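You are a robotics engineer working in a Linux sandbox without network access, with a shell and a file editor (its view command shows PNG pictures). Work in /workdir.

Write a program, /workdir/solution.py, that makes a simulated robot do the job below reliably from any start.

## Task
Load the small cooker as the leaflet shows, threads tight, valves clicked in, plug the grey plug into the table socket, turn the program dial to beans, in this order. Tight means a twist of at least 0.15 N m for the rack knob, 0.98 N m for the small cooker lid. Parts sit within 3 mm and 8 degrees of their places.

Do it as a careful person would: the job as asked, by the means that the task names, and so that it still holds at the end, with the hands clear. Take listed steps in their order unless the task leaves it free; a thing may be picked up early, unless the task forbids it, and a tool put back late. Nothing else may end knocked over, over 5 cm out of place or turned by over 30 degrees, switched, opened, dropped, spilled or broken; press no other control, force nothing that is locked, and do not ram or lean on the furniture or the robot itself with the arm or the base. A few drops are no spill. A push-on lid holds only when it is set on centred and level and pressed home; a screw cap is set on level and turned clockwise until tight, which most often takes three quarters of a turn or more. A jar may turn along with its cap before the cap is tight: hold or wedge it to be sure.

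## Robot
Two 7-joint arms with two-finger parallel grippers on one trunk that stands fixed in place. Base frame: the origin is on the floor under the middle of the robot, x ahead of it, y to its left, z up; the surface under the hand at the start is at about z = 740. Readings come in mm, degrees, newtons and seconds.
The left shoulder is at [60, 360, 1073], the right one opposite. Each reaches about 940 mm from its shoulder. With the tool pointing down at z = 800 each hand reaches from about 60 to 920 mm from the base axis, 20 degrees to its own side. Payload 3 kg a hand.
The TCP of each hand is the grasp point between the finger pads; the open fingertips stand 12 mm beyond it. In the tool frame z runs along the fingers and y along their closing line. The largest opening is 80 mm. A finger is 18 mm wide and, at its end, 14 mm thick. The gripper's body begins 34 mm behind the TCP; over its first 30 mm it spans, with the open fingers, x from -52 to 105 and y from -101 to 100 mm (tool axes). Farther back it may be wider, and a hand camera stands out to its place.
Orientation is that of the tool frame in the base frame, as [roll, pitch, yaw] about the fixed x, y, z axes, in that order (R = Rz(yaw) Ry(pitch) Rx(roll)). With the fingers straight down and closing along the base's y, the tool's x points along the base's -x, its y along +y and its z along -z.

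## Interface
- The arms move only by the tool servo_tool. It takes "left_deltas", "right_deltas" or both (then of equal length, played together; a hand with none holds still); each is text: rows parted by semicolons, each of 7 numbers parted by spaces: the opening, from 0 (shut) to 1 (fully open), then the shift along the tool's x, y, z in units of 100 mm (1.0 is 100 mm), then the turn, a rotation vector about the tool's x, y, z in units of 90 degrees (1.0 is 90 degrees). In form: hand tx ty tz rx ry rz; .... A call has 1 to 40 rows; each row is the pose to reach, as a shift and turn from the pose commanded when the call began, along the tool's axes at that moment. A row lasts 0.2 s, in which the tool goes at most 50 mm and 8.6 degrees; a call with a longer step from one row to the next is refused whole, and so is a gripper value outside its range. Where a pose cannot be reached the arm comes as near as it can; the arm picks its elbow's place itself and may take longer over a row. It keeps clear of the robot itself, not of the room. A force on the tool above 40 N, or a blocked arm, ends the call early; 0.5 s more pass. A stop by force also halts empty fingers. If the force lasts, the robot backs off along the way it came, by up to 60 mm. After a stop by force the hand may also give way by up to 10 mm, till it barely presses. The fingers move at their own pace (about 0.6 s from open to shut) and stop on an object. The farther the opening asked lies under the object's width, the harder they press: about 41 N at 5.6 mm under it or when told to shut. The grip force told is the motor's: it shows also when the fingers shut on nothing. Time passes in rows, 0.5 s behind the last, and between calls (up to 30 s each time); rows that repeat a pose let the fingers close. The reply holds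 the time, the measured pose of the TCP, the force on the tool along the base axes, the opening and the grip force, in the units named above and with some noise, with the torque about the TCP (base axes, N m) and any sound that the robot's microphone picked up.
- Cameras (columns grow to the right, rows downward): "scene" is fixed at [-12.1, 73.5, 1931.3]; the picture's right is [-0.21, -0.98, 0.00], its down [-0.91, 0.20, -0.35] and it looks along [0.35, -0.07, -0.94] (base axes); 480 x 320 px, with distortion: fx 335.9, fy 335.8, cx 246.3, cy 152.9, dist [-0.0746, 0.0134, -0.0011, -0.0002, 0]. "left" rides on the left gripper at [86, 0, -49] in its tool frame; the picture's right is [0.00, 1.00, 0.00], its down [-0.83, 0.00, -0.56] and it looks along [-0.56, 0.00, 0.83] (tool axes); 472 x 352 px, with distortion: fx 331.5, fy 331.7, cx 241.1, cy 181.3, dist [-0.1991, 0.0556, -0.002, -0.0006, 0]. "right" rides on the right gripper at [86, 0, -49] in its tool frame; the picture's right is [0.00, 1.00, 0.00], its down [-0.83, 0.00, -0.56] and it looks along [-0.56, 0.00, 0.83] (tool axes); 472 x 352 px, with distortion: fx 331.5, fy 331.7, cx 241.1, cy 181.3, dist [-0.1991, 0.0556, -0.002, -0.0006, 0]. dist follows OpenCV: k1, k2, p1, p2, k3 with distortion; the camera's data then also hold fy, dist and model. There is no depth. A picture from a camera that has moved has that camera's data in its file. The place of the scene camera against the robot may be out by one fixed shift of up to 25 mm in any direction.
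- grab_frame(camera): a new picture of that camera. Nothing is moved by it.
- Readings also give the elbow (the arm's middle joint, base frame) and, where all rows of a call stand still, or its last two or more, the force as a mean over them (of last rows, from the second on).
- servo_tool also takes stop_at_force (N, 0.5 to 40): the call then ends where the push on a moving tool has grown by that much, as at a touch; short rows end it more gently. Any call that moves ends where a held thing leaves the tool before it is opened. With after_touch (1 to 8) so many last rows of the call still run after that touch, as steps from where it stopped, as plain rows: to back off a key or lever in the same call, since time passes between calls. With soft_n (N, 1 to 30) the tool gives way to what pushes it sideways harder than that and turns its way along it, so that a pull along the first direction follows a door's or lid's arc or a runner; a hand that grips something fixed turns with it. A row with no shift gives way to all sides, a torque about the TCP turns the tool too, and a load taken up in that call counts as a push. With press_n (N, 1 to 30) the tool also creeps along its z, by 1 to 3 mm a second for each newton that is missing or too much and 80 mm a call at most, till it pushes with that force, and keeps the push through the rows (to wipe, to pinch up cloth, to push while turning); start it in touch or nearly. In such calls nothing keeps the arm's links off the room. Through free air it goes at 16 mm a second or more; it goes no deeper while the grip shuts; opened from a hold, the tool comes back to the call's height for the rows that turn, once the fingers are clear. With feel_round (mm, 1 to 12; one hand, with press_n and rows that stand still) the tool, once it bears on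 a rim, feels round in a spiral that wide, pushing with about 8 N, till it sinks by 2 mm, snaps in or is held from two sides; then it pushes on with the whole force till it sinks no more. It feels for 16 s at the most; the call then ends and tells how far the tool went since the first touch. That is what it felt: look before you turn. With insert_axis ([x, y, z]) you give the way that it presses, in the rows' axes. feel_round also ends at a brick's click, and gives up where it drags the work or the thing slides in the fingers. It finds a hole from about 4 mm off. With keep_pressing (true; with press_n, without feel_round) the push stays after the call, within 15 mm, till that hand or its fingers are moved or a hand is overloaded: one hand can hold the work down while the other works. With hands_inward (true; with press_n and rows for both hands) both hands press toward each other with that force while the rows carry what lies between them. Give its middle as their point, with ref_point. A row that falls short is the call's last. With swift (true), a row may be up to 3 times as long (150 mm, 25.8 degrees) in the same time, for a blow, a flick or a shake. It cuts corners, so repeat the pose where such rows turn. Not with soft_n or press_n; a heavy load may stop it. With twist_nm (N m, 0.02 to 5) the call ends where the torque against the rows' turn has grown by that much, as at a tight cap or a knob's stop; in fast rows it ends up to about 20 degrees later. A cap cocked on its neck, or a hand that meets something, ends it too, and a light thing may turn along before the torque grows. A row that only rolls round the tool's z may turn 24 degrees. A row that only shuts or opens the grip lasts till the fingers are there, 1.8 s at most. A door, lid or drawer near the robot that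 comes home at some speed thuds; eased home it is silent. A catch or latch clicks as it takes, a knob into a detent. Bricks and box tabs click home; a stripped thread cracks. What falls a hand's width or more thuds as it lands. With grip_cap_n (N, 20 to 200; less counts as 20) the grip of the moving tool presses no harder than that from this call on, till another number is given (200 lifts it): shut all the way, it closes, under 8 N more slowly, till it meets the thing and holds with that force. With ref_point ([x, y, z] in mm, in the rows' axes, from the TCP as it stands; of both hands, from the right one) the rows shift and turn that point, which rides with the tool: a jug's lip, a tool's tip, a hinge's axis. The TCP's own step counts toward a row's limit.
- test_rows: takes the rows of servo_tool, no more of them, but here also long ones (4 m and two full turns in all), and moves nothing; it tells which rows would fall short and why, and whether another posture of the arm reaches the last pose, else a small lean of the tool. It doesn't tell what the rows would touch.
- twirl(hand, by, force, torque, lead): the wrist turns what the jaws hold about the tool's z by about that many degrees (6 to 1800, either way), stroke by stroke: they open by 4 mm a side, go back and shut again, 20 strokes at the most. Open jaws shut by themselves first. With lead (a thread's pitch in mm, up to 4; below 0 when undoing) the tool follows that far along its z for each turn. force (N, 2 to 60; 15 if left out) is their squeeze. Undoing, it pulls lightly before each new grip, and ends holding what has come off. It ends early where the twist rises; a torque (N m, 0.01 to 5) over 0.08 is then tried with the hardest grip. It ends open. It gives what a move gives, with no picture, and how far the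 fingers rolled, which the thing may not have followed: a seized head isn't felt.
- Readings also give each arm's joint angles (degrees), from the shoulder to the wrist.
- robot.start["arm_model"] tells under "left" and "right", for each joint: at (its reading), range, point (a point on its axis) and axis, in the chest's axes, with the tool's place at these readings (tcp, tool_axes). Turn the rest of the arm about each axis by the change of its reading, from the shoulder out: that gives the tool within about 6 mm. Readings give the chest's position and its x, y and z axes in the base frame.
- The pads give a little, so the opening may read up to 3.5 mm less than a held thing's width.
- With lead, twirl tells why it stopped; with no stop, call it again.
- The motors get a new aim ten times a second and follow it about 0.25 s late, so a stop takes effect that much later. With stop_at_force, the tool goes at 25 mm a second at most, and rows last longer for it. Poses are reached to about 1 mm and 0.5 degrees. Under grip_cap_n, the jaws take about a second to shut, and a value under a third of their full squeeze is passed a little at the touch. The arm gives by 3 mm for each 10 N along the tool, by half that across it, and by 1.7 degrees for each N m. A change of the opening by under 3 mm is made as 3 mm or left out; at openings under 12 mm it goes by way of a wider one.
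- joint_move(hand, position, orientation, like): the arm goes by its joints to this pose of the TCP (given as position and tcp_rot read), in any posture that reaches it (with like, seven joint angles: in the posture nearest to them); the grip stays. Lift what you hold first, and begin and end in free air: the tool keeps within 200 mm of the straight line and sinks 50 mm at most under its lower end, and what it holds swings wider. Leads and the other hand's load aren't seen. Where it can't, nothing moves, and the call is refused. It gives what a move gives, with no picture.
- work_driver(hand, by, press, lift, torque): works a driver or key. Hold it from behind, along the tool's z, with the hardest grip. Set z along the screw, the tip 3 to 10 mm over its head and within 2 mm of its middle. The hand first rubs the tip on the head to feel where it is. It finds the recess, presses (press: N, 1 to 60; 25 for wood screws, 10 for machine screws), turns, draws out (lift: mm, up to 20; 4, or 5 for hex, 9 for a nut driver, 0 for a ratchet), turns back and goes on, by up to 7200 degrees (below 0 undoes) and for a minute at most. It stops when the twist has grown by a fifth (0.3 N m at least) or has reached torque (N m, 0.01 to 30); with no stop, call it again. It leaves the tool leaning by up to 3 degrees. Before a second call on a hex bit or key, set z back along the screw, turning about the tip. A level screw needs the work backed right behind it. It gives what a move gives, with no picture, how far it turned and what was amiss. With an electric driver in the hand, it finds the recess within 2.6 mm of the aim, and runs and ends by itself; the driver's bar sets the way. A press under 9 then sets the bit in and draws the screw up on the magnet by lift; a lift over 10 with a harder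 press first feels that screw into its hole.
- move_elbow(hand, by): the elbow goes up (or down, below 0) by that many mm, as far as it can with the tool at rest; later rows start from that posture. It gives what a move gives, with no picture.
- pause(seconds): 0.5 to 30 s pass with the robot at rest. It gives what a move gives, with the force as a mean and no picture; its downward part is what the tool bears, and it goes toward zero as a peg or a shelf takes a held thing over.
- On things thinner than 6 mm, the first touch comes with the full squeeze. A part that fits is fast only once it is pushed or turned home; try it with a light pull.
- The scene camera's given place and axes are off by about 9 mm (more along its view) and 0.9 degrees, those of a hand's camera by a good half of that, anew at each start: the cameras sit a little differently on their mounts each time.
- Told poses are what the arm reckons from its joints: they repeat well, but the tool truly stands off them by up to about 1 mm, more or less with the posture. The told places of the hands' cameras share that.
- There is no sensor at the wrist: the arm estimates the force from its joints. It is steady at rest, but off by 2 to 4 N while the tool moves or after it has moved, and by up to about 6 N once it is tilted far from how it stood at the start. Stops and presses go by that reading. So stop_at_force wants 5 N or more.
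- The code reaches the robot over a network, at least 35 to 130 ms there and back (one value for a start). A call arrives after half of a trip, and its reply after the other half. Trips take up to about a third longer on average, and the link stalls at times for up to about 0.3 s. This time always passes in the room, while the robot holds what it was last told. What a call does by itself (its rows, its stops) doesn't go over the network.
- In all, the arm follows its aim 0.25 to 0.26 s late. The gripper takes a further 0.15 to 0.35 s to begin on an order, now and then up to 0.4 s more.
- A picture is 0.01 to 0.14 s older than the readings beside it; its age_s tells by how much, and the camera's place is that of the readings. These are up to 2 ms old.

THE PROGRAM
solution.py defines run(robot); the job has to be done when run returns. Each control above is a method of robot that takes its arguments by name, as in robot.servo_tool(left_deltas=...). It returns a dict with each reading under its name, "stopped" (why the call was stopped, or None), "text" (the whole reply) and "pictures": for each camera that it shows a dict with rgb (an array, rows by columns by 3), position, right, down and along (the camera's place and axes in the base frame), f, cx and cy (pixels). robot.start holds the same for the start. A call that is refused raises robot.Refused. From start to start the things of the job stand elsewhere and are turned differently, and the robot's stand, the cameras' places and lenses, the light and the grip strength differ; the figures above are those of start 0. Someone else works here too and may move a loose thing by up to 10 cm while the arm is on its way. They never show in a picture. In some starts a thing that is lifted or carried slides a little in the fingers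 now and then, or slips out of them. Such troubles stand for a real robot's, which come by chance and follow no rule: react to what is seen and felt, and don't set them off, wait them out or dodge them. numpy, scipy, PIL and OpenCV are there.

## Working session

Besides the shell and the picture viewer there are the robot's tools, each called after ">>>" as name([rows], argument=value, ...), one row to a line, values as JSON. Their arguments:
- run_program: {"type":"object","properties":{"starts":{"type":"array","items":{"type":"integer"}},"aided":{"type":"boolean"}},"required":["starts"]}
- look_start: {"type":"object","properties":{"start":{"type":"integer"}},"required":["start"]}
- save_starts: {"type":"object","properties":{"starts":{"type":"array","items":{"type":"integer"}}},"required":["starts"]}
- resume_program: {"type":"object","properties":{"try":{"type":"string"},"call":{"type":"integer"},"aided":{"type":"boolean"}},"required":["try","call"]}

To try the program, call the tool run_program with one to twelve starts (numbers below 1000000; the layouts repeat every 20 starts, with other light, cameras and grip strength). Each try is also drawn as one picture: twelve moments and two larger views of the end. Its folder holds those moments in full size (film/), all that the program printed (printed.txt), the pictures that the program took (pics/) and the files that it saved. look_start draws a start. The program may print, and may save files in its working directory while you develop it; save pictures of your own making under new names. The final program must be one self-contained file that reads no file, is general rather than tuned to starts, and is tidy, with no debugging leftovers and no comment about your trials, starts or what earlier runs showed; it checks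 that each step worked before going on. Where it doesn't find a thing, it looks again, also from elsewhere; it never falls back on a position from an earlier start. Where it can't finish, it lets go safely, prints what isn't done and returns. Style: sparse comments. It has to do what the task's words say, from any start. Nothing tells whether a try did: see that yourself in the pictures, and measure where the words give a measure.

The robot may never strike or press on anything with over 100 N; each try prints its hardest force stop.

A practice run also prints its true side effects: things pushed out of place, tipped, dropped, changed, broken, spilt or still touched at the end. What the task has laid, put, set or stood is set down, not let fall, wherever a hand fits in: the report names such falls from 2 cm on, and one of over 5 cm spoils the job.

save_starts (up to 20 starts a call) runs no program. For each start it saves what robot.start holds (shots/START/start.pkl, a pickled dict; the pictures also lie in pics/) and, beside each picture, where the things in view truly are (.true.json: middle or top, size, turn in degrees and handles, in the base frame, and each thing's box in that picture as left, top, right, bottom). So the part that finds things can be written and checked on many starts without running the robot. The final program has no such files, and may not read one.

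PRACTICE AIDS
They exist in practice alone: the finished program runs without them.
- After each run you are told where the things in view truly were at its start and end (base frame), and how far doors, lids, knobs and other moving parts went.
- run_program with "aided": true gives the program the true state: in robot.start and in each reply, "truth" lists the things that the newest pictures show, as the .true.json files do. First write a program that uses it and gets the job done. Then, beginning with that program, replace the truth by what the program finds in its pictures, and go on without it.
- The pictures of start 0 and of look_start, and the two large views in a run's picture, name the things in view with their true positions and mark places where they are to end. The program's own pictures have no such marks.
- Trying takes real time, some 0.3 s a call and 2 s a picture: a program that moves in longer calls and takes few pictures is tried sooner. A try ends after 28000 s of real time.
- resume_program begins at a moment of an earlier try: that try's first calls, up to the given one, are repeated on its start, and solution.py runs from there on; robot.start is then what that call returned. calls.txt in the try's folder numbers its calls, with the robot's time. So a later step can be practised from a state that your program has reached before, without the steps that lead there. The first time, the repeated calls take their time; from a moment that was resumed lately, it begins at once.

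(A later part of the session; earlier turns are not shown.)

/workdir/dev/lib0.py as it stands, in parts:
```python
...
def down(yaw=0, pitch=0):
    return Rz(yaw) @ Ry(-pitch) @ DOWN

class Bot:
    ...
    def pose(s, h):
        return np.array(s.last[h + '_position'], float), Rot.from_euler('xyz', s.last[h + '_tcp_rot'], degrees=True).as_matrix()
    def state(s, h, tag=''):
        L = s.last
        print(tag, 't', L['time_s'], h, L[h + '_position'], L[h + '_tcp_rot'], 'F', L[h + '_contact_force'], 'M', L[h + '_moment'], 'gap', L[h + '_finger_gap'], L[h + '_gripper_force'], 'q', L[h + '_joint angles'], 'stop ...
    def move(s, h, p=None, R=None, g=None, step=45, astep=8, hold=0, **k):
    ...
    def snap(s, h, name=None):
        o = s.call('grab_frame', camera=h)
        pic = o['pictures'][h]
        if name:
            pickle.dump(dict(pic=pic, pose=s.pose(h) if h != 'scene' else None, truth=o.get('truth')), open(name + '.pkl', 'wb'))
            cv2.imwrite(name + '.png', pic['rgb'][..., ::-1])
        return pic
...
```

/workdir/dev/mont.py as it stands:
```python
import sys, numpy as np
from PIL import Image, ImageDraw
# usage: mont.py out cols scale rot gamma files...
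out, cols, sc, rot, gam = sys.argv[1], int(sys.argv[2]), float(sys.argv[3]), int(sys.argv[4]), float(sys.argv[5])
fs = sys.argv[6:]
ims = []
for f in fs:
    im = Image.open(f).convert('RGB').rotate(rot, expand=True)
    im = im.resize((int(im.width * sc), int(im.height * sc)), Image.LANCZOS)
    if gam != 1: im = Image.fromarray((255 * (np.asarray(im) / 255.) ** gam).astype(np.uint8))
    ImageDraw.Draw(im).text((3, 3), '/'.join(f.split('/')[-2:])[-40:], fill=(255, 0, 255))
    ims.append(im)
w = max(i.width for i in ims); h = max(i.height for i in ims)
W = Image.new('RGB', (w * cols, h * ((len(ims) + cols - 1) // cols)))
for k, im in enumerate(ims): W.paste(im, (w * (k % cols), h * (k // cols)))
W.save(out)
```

View /workdir/runs/004_start0/film.png

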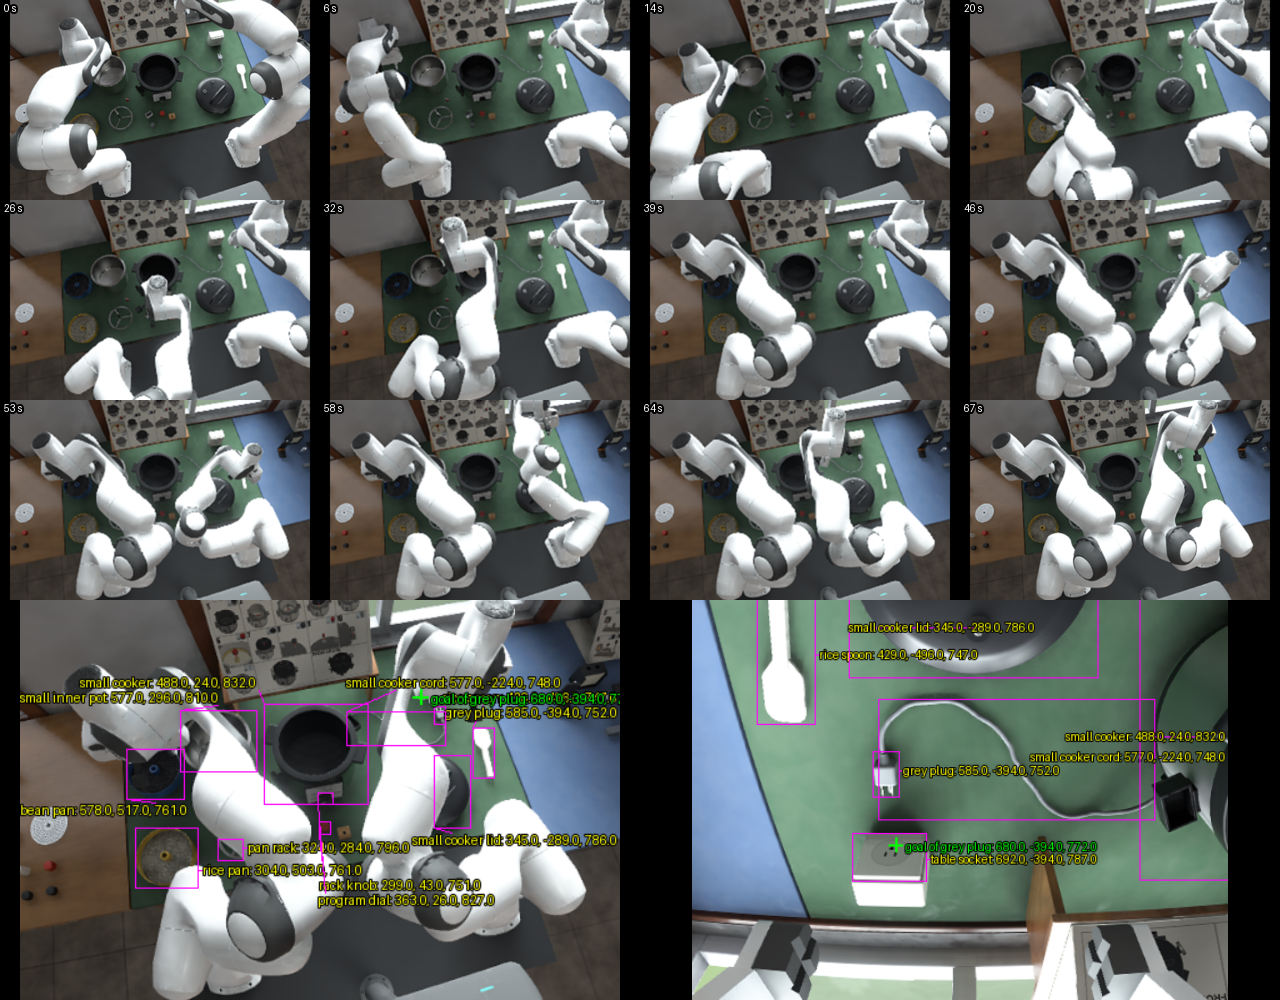

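View /workdir/pics/a.png

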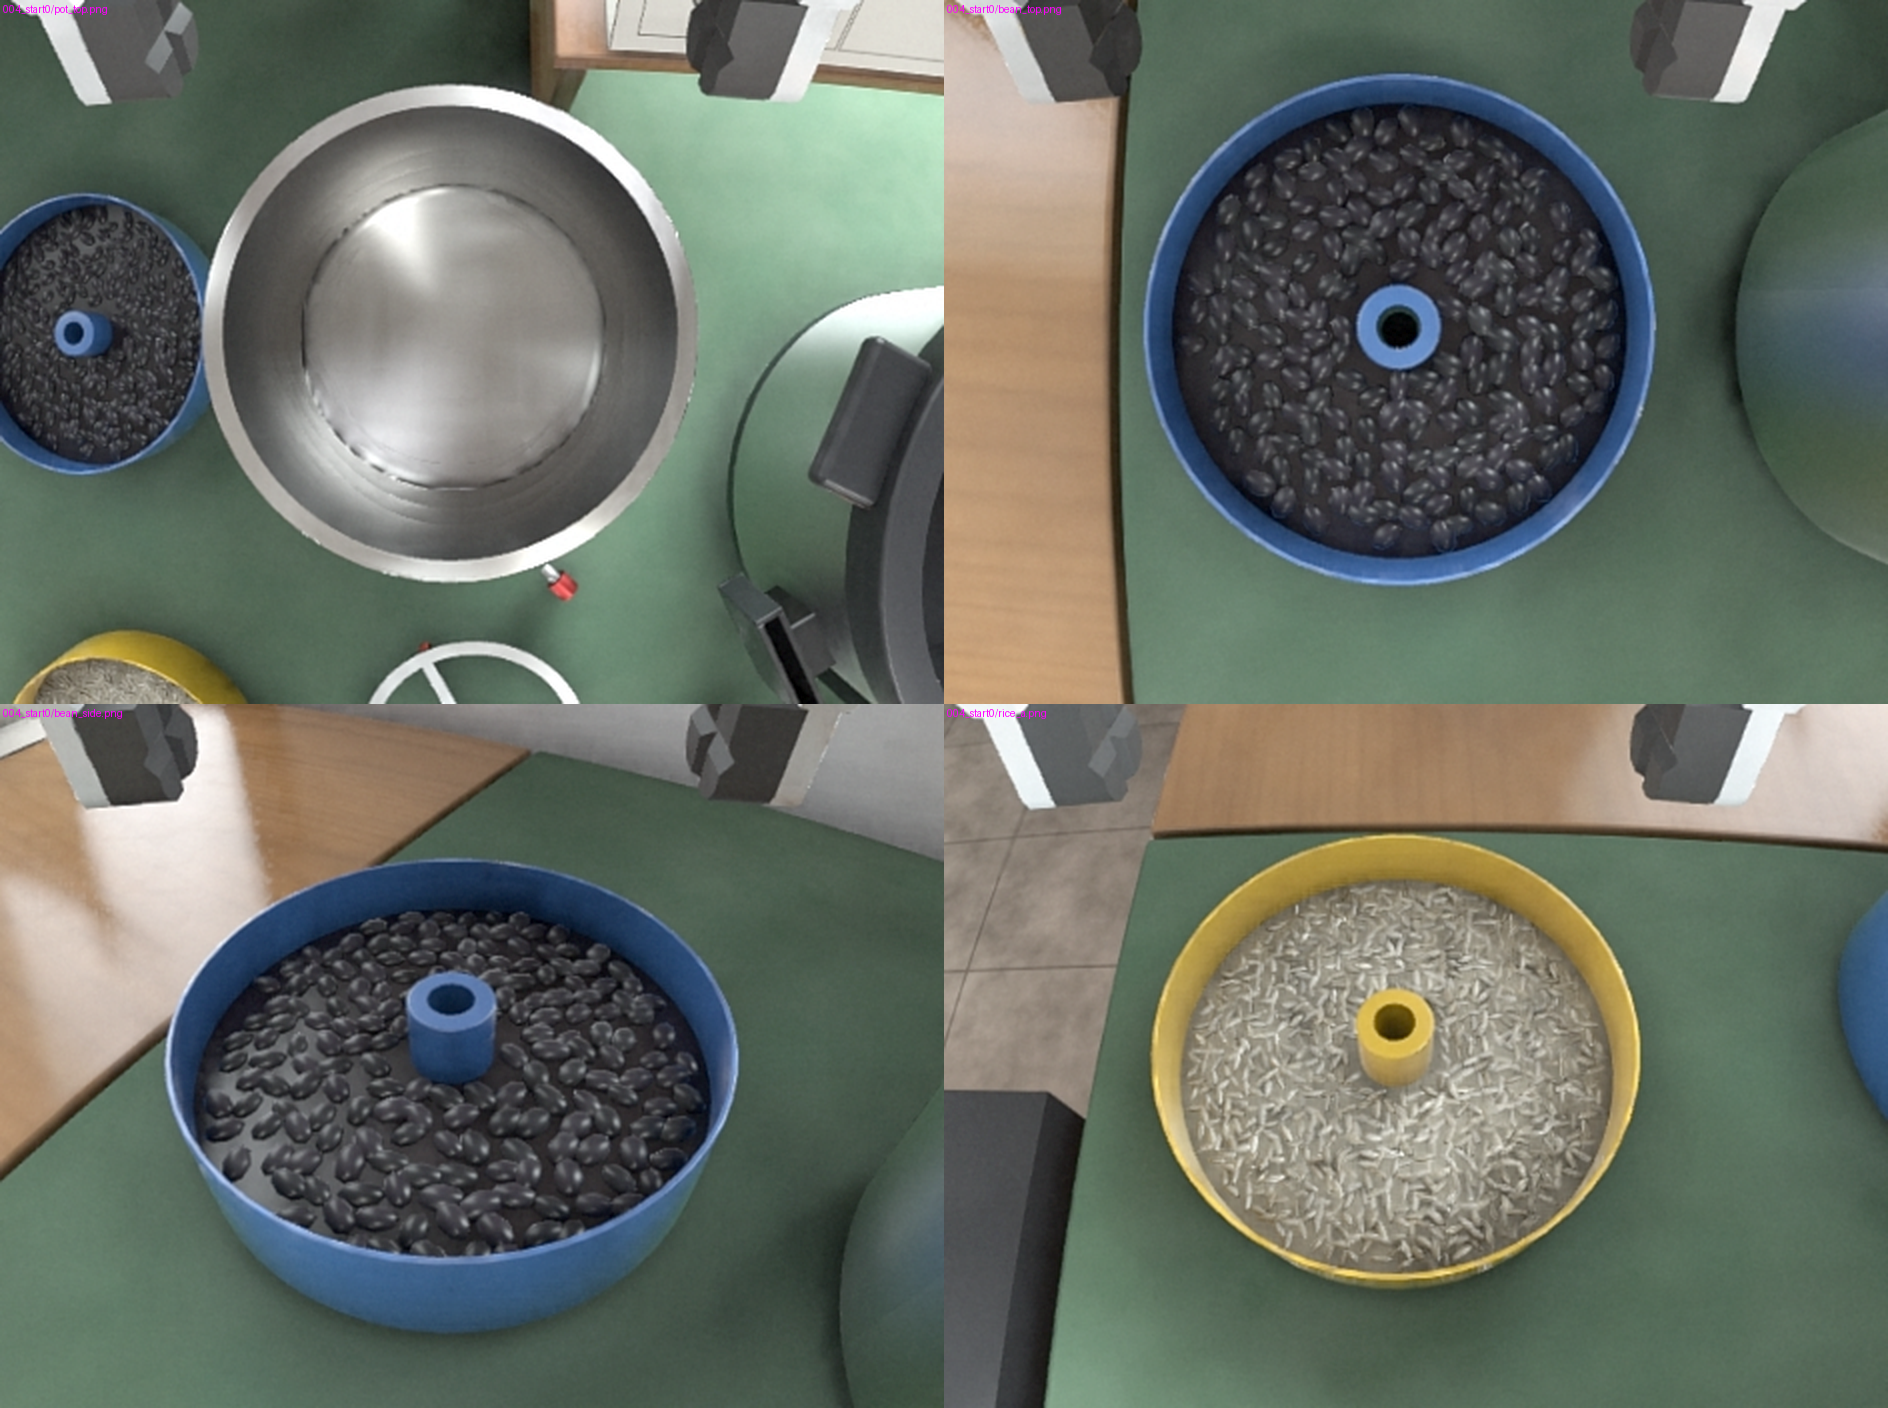

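View /workdir/pics/b.png

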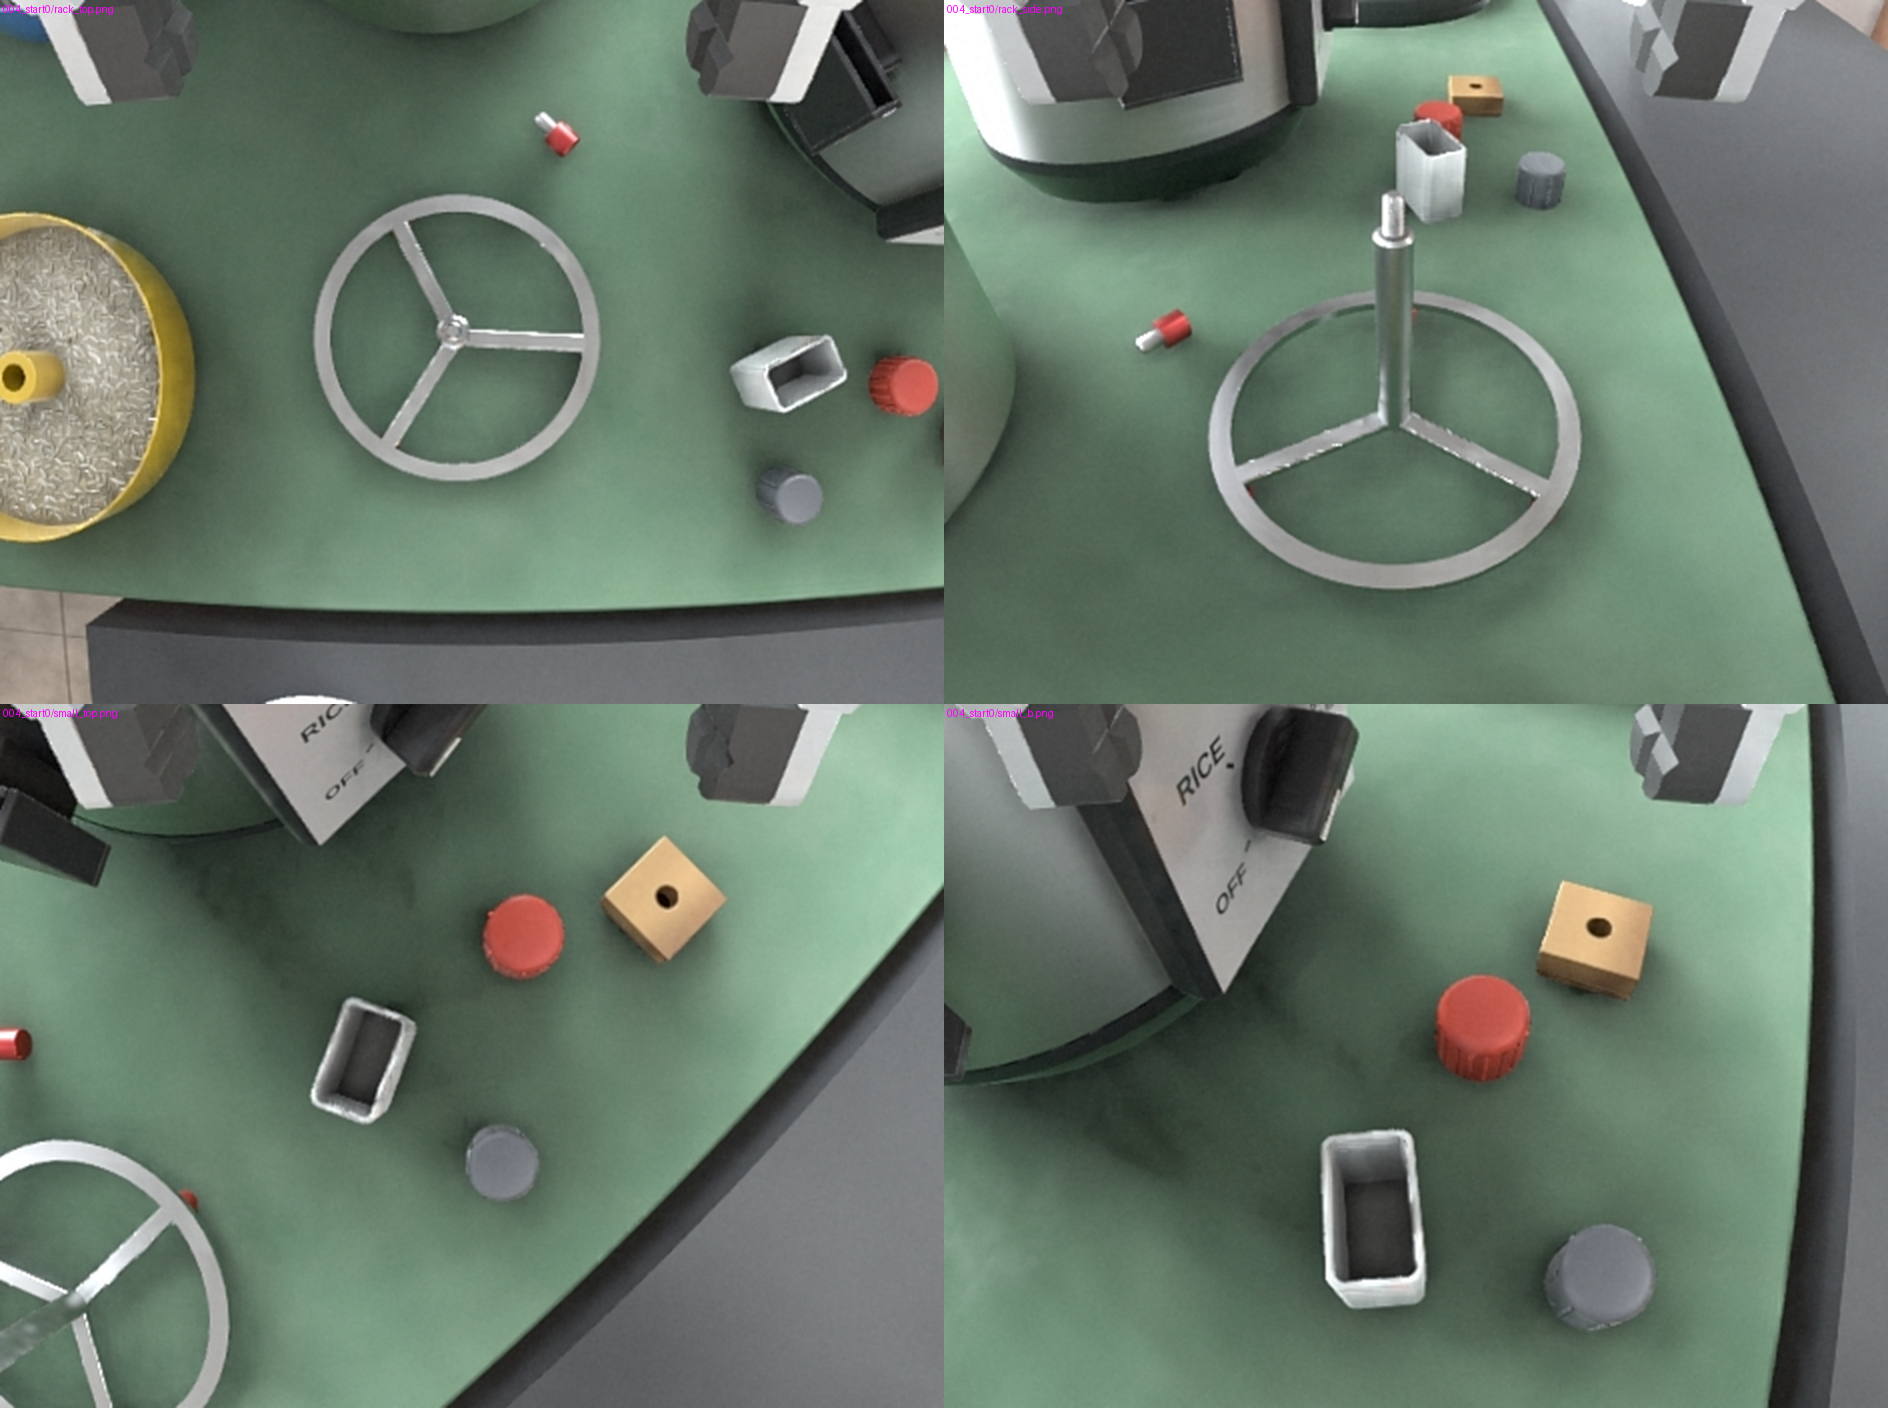

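```bash
cd /workdir; r=runs/004_start0; python3 dev/mont.py pics/a.png 2 2 180 0.6 $r/cooker_top.png $r/cooker_a.png $r/dial_a.png $r/cooker_b.png;  python3 dev/mont.py pics/b.png 3 1.4 180 0.7 $r/lid_top.png $r/lid_side.png $r/spoon_top.png $r/spoon_side.png $r/plug_top.png $r/plug_side.png
```

```text
(no output)
```

View /workdir/pics/a.png

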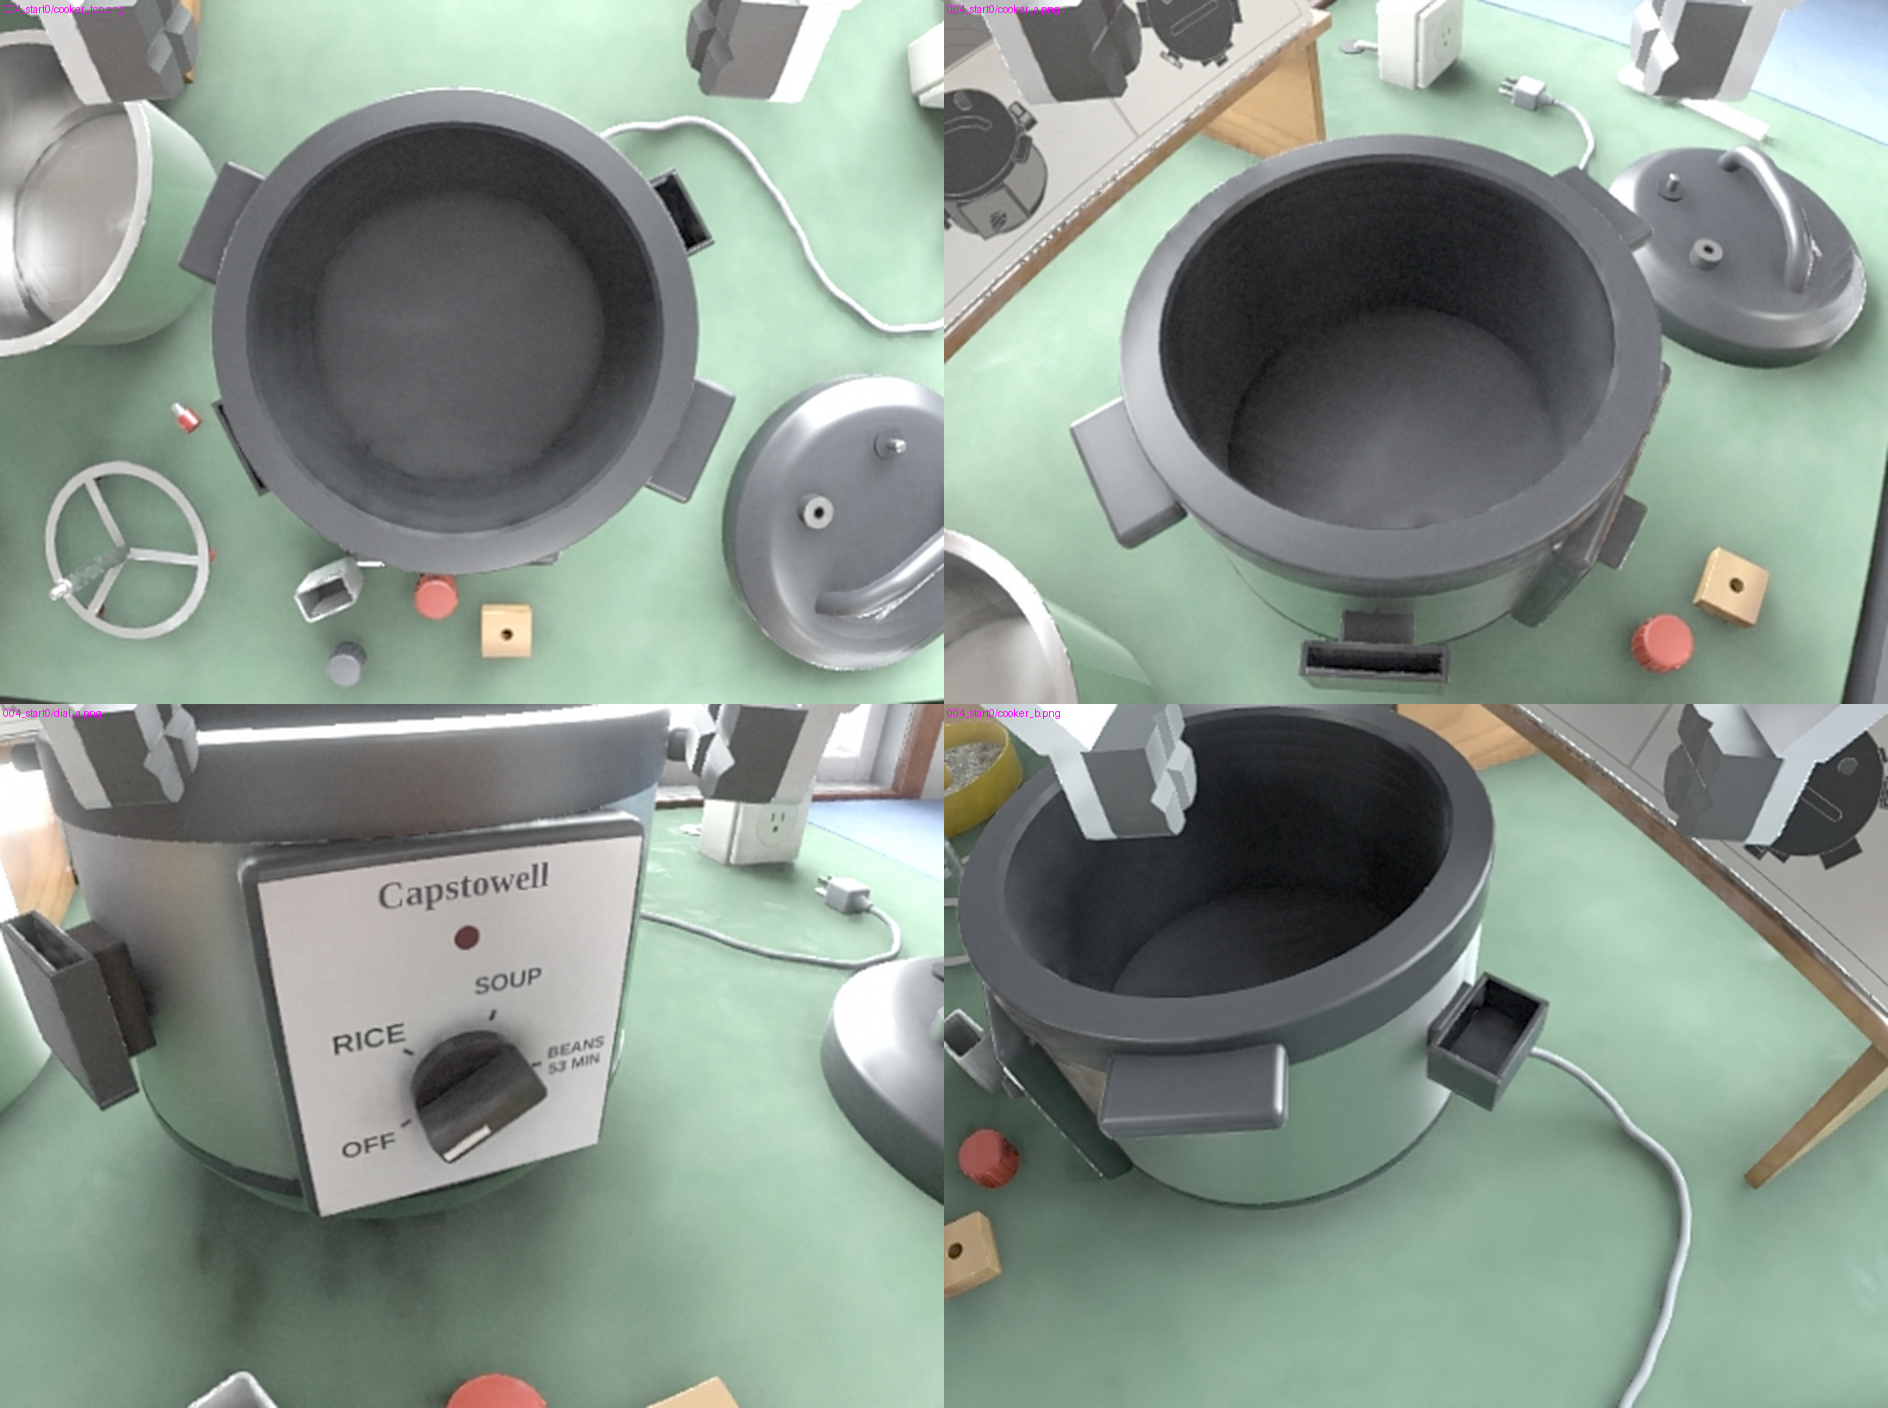

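View /workdir/pics/b.png

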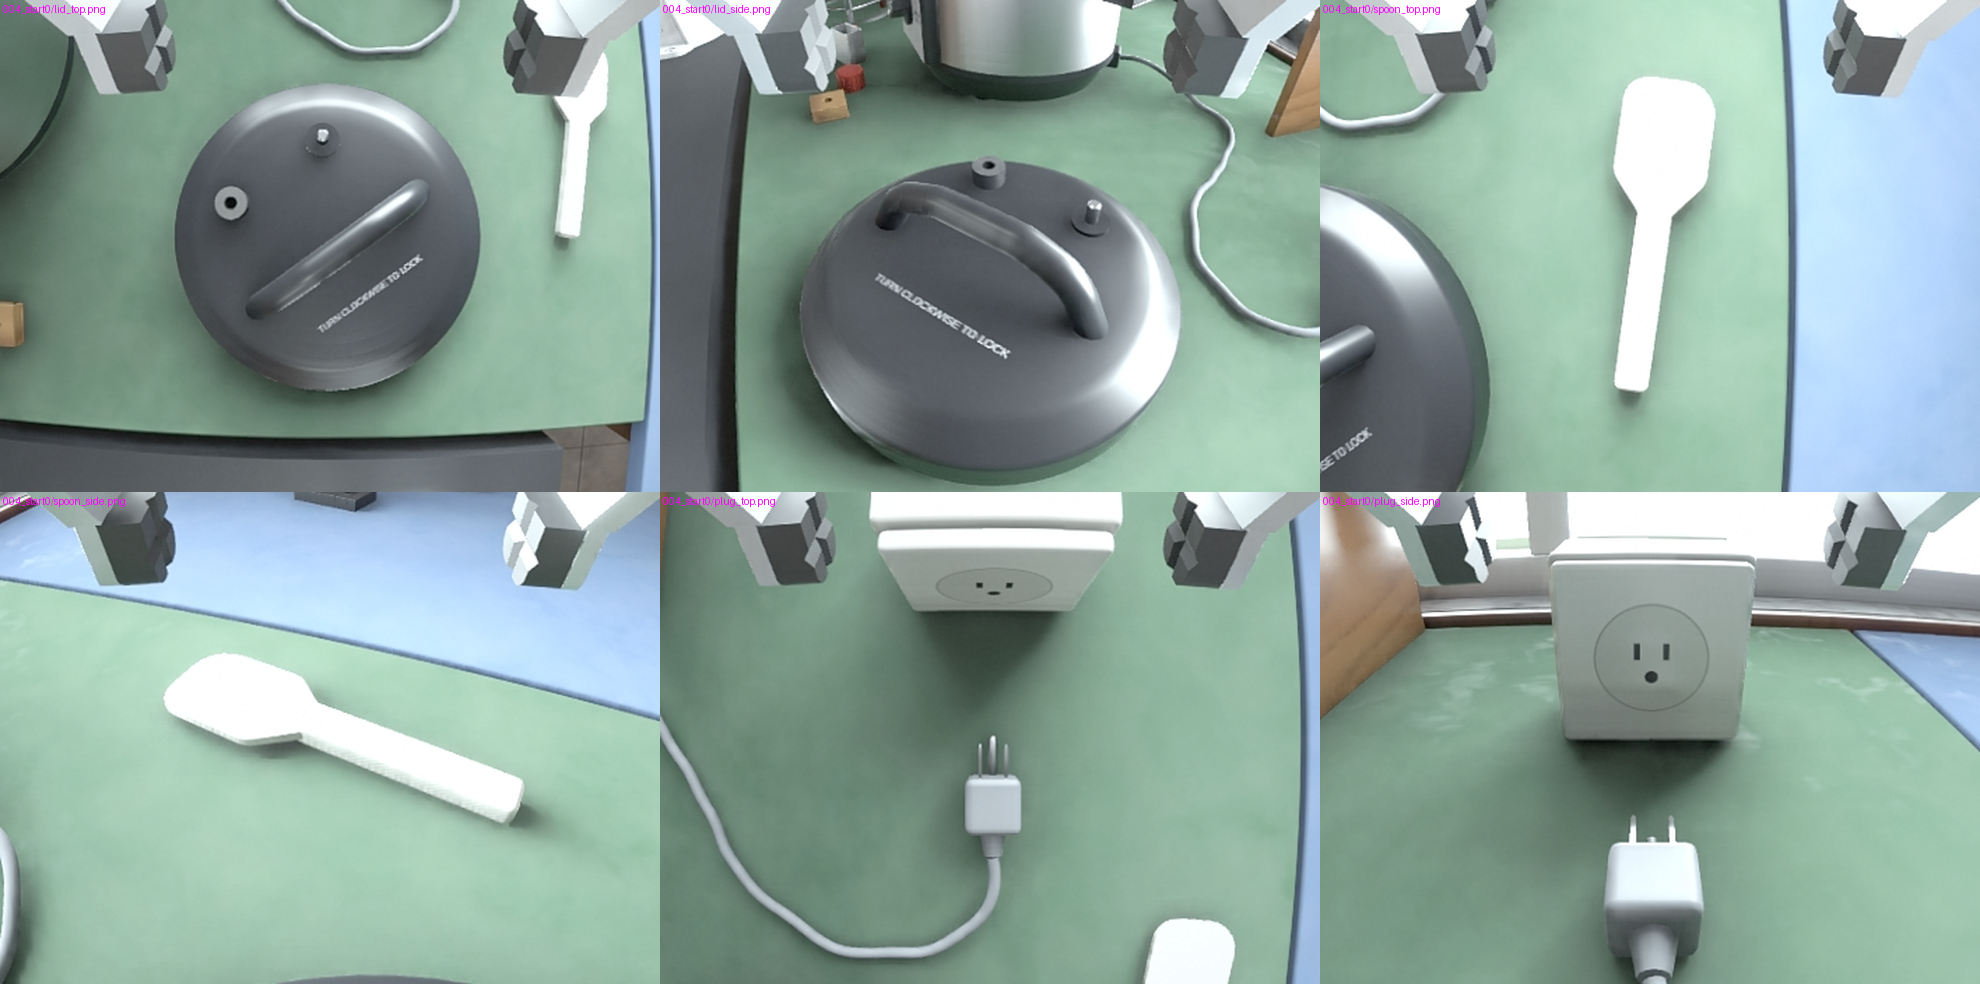

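```bash
cd /workdir
cat > dev/kin.py <<'EOF'
class Kin:
    def __init__(s, model, chest, axes):
        A = np.array(axes, float).T
        s.q0 = np.array(model['at'], float)
        s.lo, s.hi = np.array(model['range'], float).T
        s.pt = np.array(model['point']) @ A.T + chest
        s.ax = np.array(model['axis']) @ A.T
        s.ax /= np.linalg.norm(s.ax, axis=1)[:, None]
        s.tcp = A @ model['tcp'] + chest
        s.R0 = Rot.from_matrix(A @ np.array(model['tool_axes']).T).as_matrix()
        s.K = np.array([np.cross(np.eye(3), a) for a in s.ax])
        s.K2 = s.K @ s.K
    def fk(s, q):
        q = np.atleast_2d(q); d = np.radians(q - s.q0)
        R = np.tile(np.eye(3), (len(q), 1, 1)); t = np.zeros((len(q), 3)); P = []; A = []
        for i in range(7):
            P.append(R @ s.pt[i] + t); A.append(R @ s.ax[i])
            R = R @ (np.eye(3) + np.sin(d[:, i])[:, None, None] * s.K[i] + (1 - np.cos(d[:, i]))[:, None, None] * s.K2[i])
            t = P[-1] - R @ s.pt[i]
        return R @ s.tcp + t, R @ s.R0, np.stack(P, 1), np.stack(A, 1)
    def ik(s, p, R, q, margin=3, it=40):
        q = np.atleast_2d(q).astype(float).copy(); lo, hi = s.lo + margin, s.hi - margin
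        for _ in range(it):
            tp, tR, P, A = s.fk(q)
            e = np.hstack([p - tp, 300 * Rot.from_matrix(R @ tR.transpose(0, 2, 1)).as_rotvec()])
            err = np.linalg.norm(e, axis=1)
            if err.max() < .3: break
            J = np.concatenate([np.cross(A, tp[:, None] - P), 300 * A], 2).transpose(0, 2, 1)
            e = e * np.minimum(1, 120 / (err + 1e-9))[:, None]
            free = np.ones_like(q)
            for _ in range(2):
                Jf = J * free[:, None]
                dq = np.degrees(np.einsum('nij,ni->nj', Jf, np.linalg.solve(Jf @ Jf.transpose(0, 2, 1) + 200 * np.eye(6), e[..., None])[..., 0]))
                free = free * ~(((q <= lo) & (dq < 0)) | ((q >= hi) & (dq > 0)))
            q = np.clip(q + dq, lo, hi)
        return q, err
EOF
cat > dev/t1.py <<'EOF'
exec(open('dev/lib0.py').read()); exec(open('dev/kin.py').read())
st=pickle.load(open('shots/0/start.pkl','rb'))
K={h:Kin(st['arm_model'][h],np.array(st['chest position']),st['chest axes']) for h in ('left','right')}
p,R,P,A=K['right'].fk([-139.5, -74.8, 104.0, 74.3, 53.8, 110.7, -32.3]); print(p,Rot.from_matrix(R).as_euler('xyz',degrees=True))
p,R,P,A=K['left'].fk([-19.0, -80.9, 83.9, 157.2, 86.6, 64.6, -17.4]); print(p,Rot.from_matrix(R).as_euler('xyz',degrees=True))
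np.set_printoptions(precision=0,suppress=True,linewidth=150)
t=time.time()
for yaw,pit,pos in [(90,45,[450,-150,1150]),(0,0,[450,-300,1150]),(0,-34,[480,-300,1250]),(180,-40,[660,-394,775]),(0,90,[357,26,827]),(180,-90,[357,26,827]),(180,-55,[357,26,827]),(0,90,[357,-124,827])]:
    k=K['right']; seeds=np.vstack([k.q0,np.random.uniform(k.lo,k.hi,(40,7))])
    q,e=k.ik(np.array(pos,float),down(yaw,pit),seeds)
    ok=e<1; m=np.minimum(q-k.lo,k.hi-q).min(1); 
    print(yaw,pit,pos,ok.sum(),q[0],e[0], q[ok][np.argsort(-m[ok])[:2]], k.fk(q)[2][ok][np.argsort(-m[ok])[:2],3])
print(time.time()-t)
EOF
python3 dev/t1.py
```

```text
[[ 663.12751145 -392.69348894  890.53111225]] [[ 179.82259406  -34.22539236 -179.99409606]]
[[320.48103273  49.88221916 939.09204558]] [[179.78410511  20.13162358 160.37415065]]
90 45 [450, -150, 1150] 27 [ 27. -28. -12. 143.  45.  59. -96.] 2.8220167788121266e-13 [[ -23.  -32.   30.  140.   63.   77. -107.]
 [  27.  -28.  -12.  143.   45.   59.  -96.]] [[ -21. -281. 1379.]
 [  -1. -411. 1390.]]
0 0 [450, -300, 1150] 23 [  7. -30.   1. 136.   1.  73.   8.] 2.6897194959093397e-13 [[-51. -47.  46. 134.  32.  83. -20.]
 [-21. -33.  25. 136.  14.  75.  -4.]] [[ -13. -174. 1332.]
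 [ -30. -288. 1379.]]
0 -34 [480, -300, 1250] 13 [  5.  -0.   1.  90.   4. 124.   7.] 3.5970762794659044e-13 [[ 60.  -0. -53.  90.   4. 124.   7.]
 [ 33.  -0. -27.  90.   4. 124.   7.]] [[ 141. -352. 1389.]
 [ 141. -352. 1389.]]
180 -40 [660, -394, 775] 16 [ -29.   41.   22.  111. -160.   10.  -38.] 4.656846137694567e-13 [[ -70.   68.   59.  120. -137.   33.  -98.]
 [-115.  -71.  119.  122.  138.   40.   94.]] [[ 230. -628. 1150.]
 [ 257. -109. 1141.]]
0 90 [357, 26, 827] 13 [-39. -96. 122. 112. 161. -30. -45.] 36.09155143450283 [[ 124.   50.  -45.  136.  -86.   58. -186.]
 [  87.   36.  -10.  136. -100.   83. -187.]] [[ -50.  -97. 1233.]
 [  88. -110. 1281.]]
180 -90 [357, 26, 827] 19 [  55.   38.   20.  137. -110.   99.  -10.] 3.6158571285576776e-13 [[111.  42. -33. 136. -92.  68.  -5.]
 [123.  48. -43. 136. -87.  59.  -6.]] [[   6.  -98. 1261.]
 [ -41.  -97. 1238.]]
180 -55 [357, 26, 827] 24 [  39.   21.   25.  141. -104.   56.  -26.] 4.839473509480246e-13 [[ -58.  -36.  121.  140.  -88.   22.  -21.]
 [  39.   21.   25.  141. -104.   56.  -26.]] [[   2. -134. 1302.]
 [ 181. -218. 1341.]]
0 90 [357, -124, 827] 17 [ -8. -96. 139. 166.  22.   4. 116.] 23.387176421455717 [[  52.   31.   15.  158. -114.  100. -176.]
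 [  14.   43.   43.  160. -130.  120. -187.]] [[ 186. -165. 1303.]
 [ 299. -241. 1262.]]
0.1652088165283203
```

```bash
cd /workdir; cat > dev/e3.py <<'EOF'
def run(robot):
    b = Bot(robot)
    L='left';R='right'
    def look(h,t,d,yaw,pitch,name):
        b.look(h,t,d,down(yaw,pitch),name); b.state(h,name)
        pickle.dump(b.pose(L),open(name+'_other.pkl','wb'))
    T=np.array([480,120,1200.])
    b.move(L,T,down(0))
    b.move(R,[450,-200,1200],down(90,0))
    look(R,T+[0,0,70],350,90,56,'hand_xz')
    look(R,T+[-20,0,30],230,90,56,'hand_xz2')
    look(R,T+[0,0,70],350,90,56,'hand_xz3')
    b.move(L,T,down(-90))
    look(R,T+[0,0,70],350,90,56,'hand_yz')
    b.move(L,T,down(90))
    look(R,T+[0,0,70],350,90,56,'hand_yz2')
    look(R,T+[0,0,10],170,90,56,'hand_yz3')
    b.move(L,T,down(90),g=0,hold=5)
    look(R,T+[0,0,10],170,90,56,'hand_shut')
    b.snap(L,'shut_l')
    look(R,T+[0,0,70],350,90,56,'hand_yz4')
    b.move(L,T,down(30,0),g=1)
    look(R,T+[-20,35,5],250,90,56,'pad')
    look(R,T+[0,0,70],400,90,56,'tmp')
    b.move(L,T,down(-90,90),g=1)
    look(R,T+[0,0,0],300,90,56,'front')
    look(R,T+[0,0,0],170,90,56,'front2')
EOF
cat dev/lib0.py dev/e3.py > solution.py
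```

```text
(no output)
```

>>> run_program(starts=[0])

```text
start 0: the program ran to its end; ended at 40 s after 32 calls; force stops 0; side effects: none; picture: runs/005_start0/film.png
truly, at the start (base frame, mm): small inner pot middle [577.0, 296.0, 810.0], turned -80.0 degrees; pan rack middle [324.0, 284.0, 796.0], turned -93.0 degrees; bean pan middle [578.0, 517.0, 761.0], turned -3.0 degrees; rice pan middle [304.0, 503.0, 761.0], turned -37.0 degrees; drip cup middle [307.0, 119.0, 761.0], turned -65.0 degrees; rice spoon middle [429.0, -496.0, 747.0], turned -98.0 degrees; rack knob middle [299.0, 43.0, 751.0], turned -166.0 degrees; small cooker lid middle [345.0, -289.0, 786.0], turned -54.0 degrees; steam valve middle [242.0, 111.0, 752.0], turned 151.0 degrees; grey plug middle [585.0, -394.0, 752.0], turned -90.0 degrees; table socket middle [692.0, -394.0, 787.0], turned -90.0 degrees; program dial middle [363.0, 26.0, 827.0], turned to 0.0 degrees (shut 0.0, open 210.0); leaflet middle [778.0, 26.0, 1033.0], turned -90.0 degrees; small cooker middle [488.0, 24.0, 832.0], turned -90.0 degrees; small cooker cord middle [577.0, -224.0, 748.0]
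truly, at the end (base frame, mm): small inner pot middle [577.0, 296.0, 810.0], turned -80.0 degrees; pan rack middle [324.0, 284.0, 796.0], turned -93.0 degrees; bean pan middle [578.0, 517.0, 761.0], turned -3.0 degrees; rice pan middle [304.0, 503.0, 761.0], turned -37.0 degrees; drip cup middle [307.0, 119.0, 761.0], turned -65.0 degrees; rice spoon middle [429.0, -496.0, 747.0], turned -98.0 degrees; rack knob middle [299.0, 43.0, 751.0], turned -166.0 degrees; small cooker lid middle [345.0, -289.0, 786.0], turned -54.0 degrees; steam valve middle [242.0, 111.0, 752.0], turned 151.0 degrees; float valve middle [430.0, 234.0, 747.0], turned -134.0 degrees; grey plug middle [585.0, -394.0, 752.0], turned -90.0 degrees; table socket middle [692.0, -394.0, 787.0], turned -90.0 degrees; program dial middle [363.0, 26.0, 827.0], turned to 0.0 degrees (shut 0.0, open 210.0); leaflet middle [778.0, 26.0, 1033.0], turned -90.0 degrees; small cooker middle [488.0, 24.0, 832.0], turned -90.0 degrees
truly, parts that move: program dial turns from 0 (shut) to 210 (open) degrees: 0 at the start, 0 to 0 on the way, 0 at the end
hand_xz t 7.4 right [481.1, -141.5, 1312.4] [179.3, 55.9, -90.8] F [0.1, -1.3, -1.7] M [0.16, 0.1, -0.27] gap 80.0 0.0 q [27.4, -25.4, -14.5, 122.0, 50.3, 73.6, -87.2] stop None
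hand_xz2 t 8.8 right [459.8, -22.3, 1272.7] [-179.9, 55.9, -89.7] F [0.0, -3.8, -2.7] M [0.53, 0.11, -0.33] gap 80.0 0.0 q [32.8, -21.8, -4.2, 125.8, 56.8, 58.2, -85.8] stop None
hand_xz3 t 10.1 right [479.4, -140.8, 1312.5] [-179.4, 56.2, -89.6] F [1.3, -2.1, -1.9] M [0.26, 0.15, -0.1] gap 80.0 0.0 q [27.4, -25.9, -14.3, 122.6, 50.5, 73.1, -87.9] stop None
hand_yz t 14.2 right [480.3, -140.9, 1311.9] [179.5, 56.2, -90.4] F [0.3, -2.0, -1.3] M [0.14, -0.04, -0.27] gap 80.0 0.0 q [27.4, -25.5, -14.5, 122.3, 50.6, 73.6, -87.7] stop None
hand_yz2 t 20.4 right [480.1, -141.6, 1313.3] [-179.8, 55.7, -89.8] F [0.2, -3.3, -1.2] M [0.37, 0.03, -0.35] gap 80.0 0.0 q [27.3, -25.6, -14.4, 122.1, 50.1, 73.5, -87.5] stop None
hand_yz3 t 22.1 right [480.6, 38.6, 1252.5] [179.8, 56.1, -90.5] F [-0.4, -4.0, -1.8] M [0.47, 0.02, -0.34] gap 80.0 0.1 q [35.4, -13.0, -1.2, 120.4, 60.0, 51.9, -86.0] stop None
hand_shut t 25.0 right [480.2, 38.7, 1252.9] [179.9, 56.2, -89.9] F [-0.1, -3.6, -1.4] M [0.37, -0.01, -0.35] gap 80.0 0.0 q [35.4, -12.9, -1.4, 120.2, 60.0, 52.5, -86.4] stop None
hand_yz4 t 26.9 right [479.9, -140.8, 1313.8] [-179.9, 55.9, -89.9] F [1.2, -0.7, -1.5] M [0.18, 0.13, -0.28] gap 80.0 0.1 q [26.8, -25.5, -14.0, 122.0, 50.4, 73.7, -87.6] stop None
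pad t 30.7 right [460.4, -7.1, 1247.9] [180.0, 55.8, -89.9] F [0.4, -2.3, -1.4] M [0.22, -0.11, -0.35] gap 80.0 0.1 q [33.2, -19.9, -2.7, 127.4, 59.1, 55.0, -88.1] stop None
tmp t 32.5 right [478.1, -190.5, 1311.9] [-179.5, 56.1, -89.7] F [1.8, -2.5, -2.3] M [0.29, 0.1, -0.06] gap 80.0 0.0 q [24.8, -27.3, -18.2, 122.7, 48.4, 78.3, -90.3] stop None
front t 38.1 right [479.8, -91.7, 1242.9] [179.6, 56.2, -90.4] F [0.0, -1.8, -0.5] M [0.23, 0.04, -0.32] gap 80.0 0.1 q [29.6, -22.9, -10.4, 129.6, 56.0, 63.3, -93.0] stop None
front2 t 39.5 right [480.9, 39.1, 1243.1] [179.5, 56.1, -90.5] F [-1.4, -1.4, -0.3] M [0.18, -0.14, -0.53] gap 80.0 0.0 q [35.4, -12.5, -1.1, 121.1, 60.7, 51.7, -87.2] stop None
```

```bash
cd /workdir; r=$(ls -d runs/* | tail -1); python3 dev/mont.py pics/a.png 2 2 180 0.8 $r/hand_xz.png $r/hand_xz2.png $r/hand_yz2.png $r/hand_yz3.png;  python3 dev/mont.py pics/b.png 2 2 180 0.8 $r/hand_shut.png $r/pad.png $r/front.png $r/front2.png
```

```text
(no output)
```

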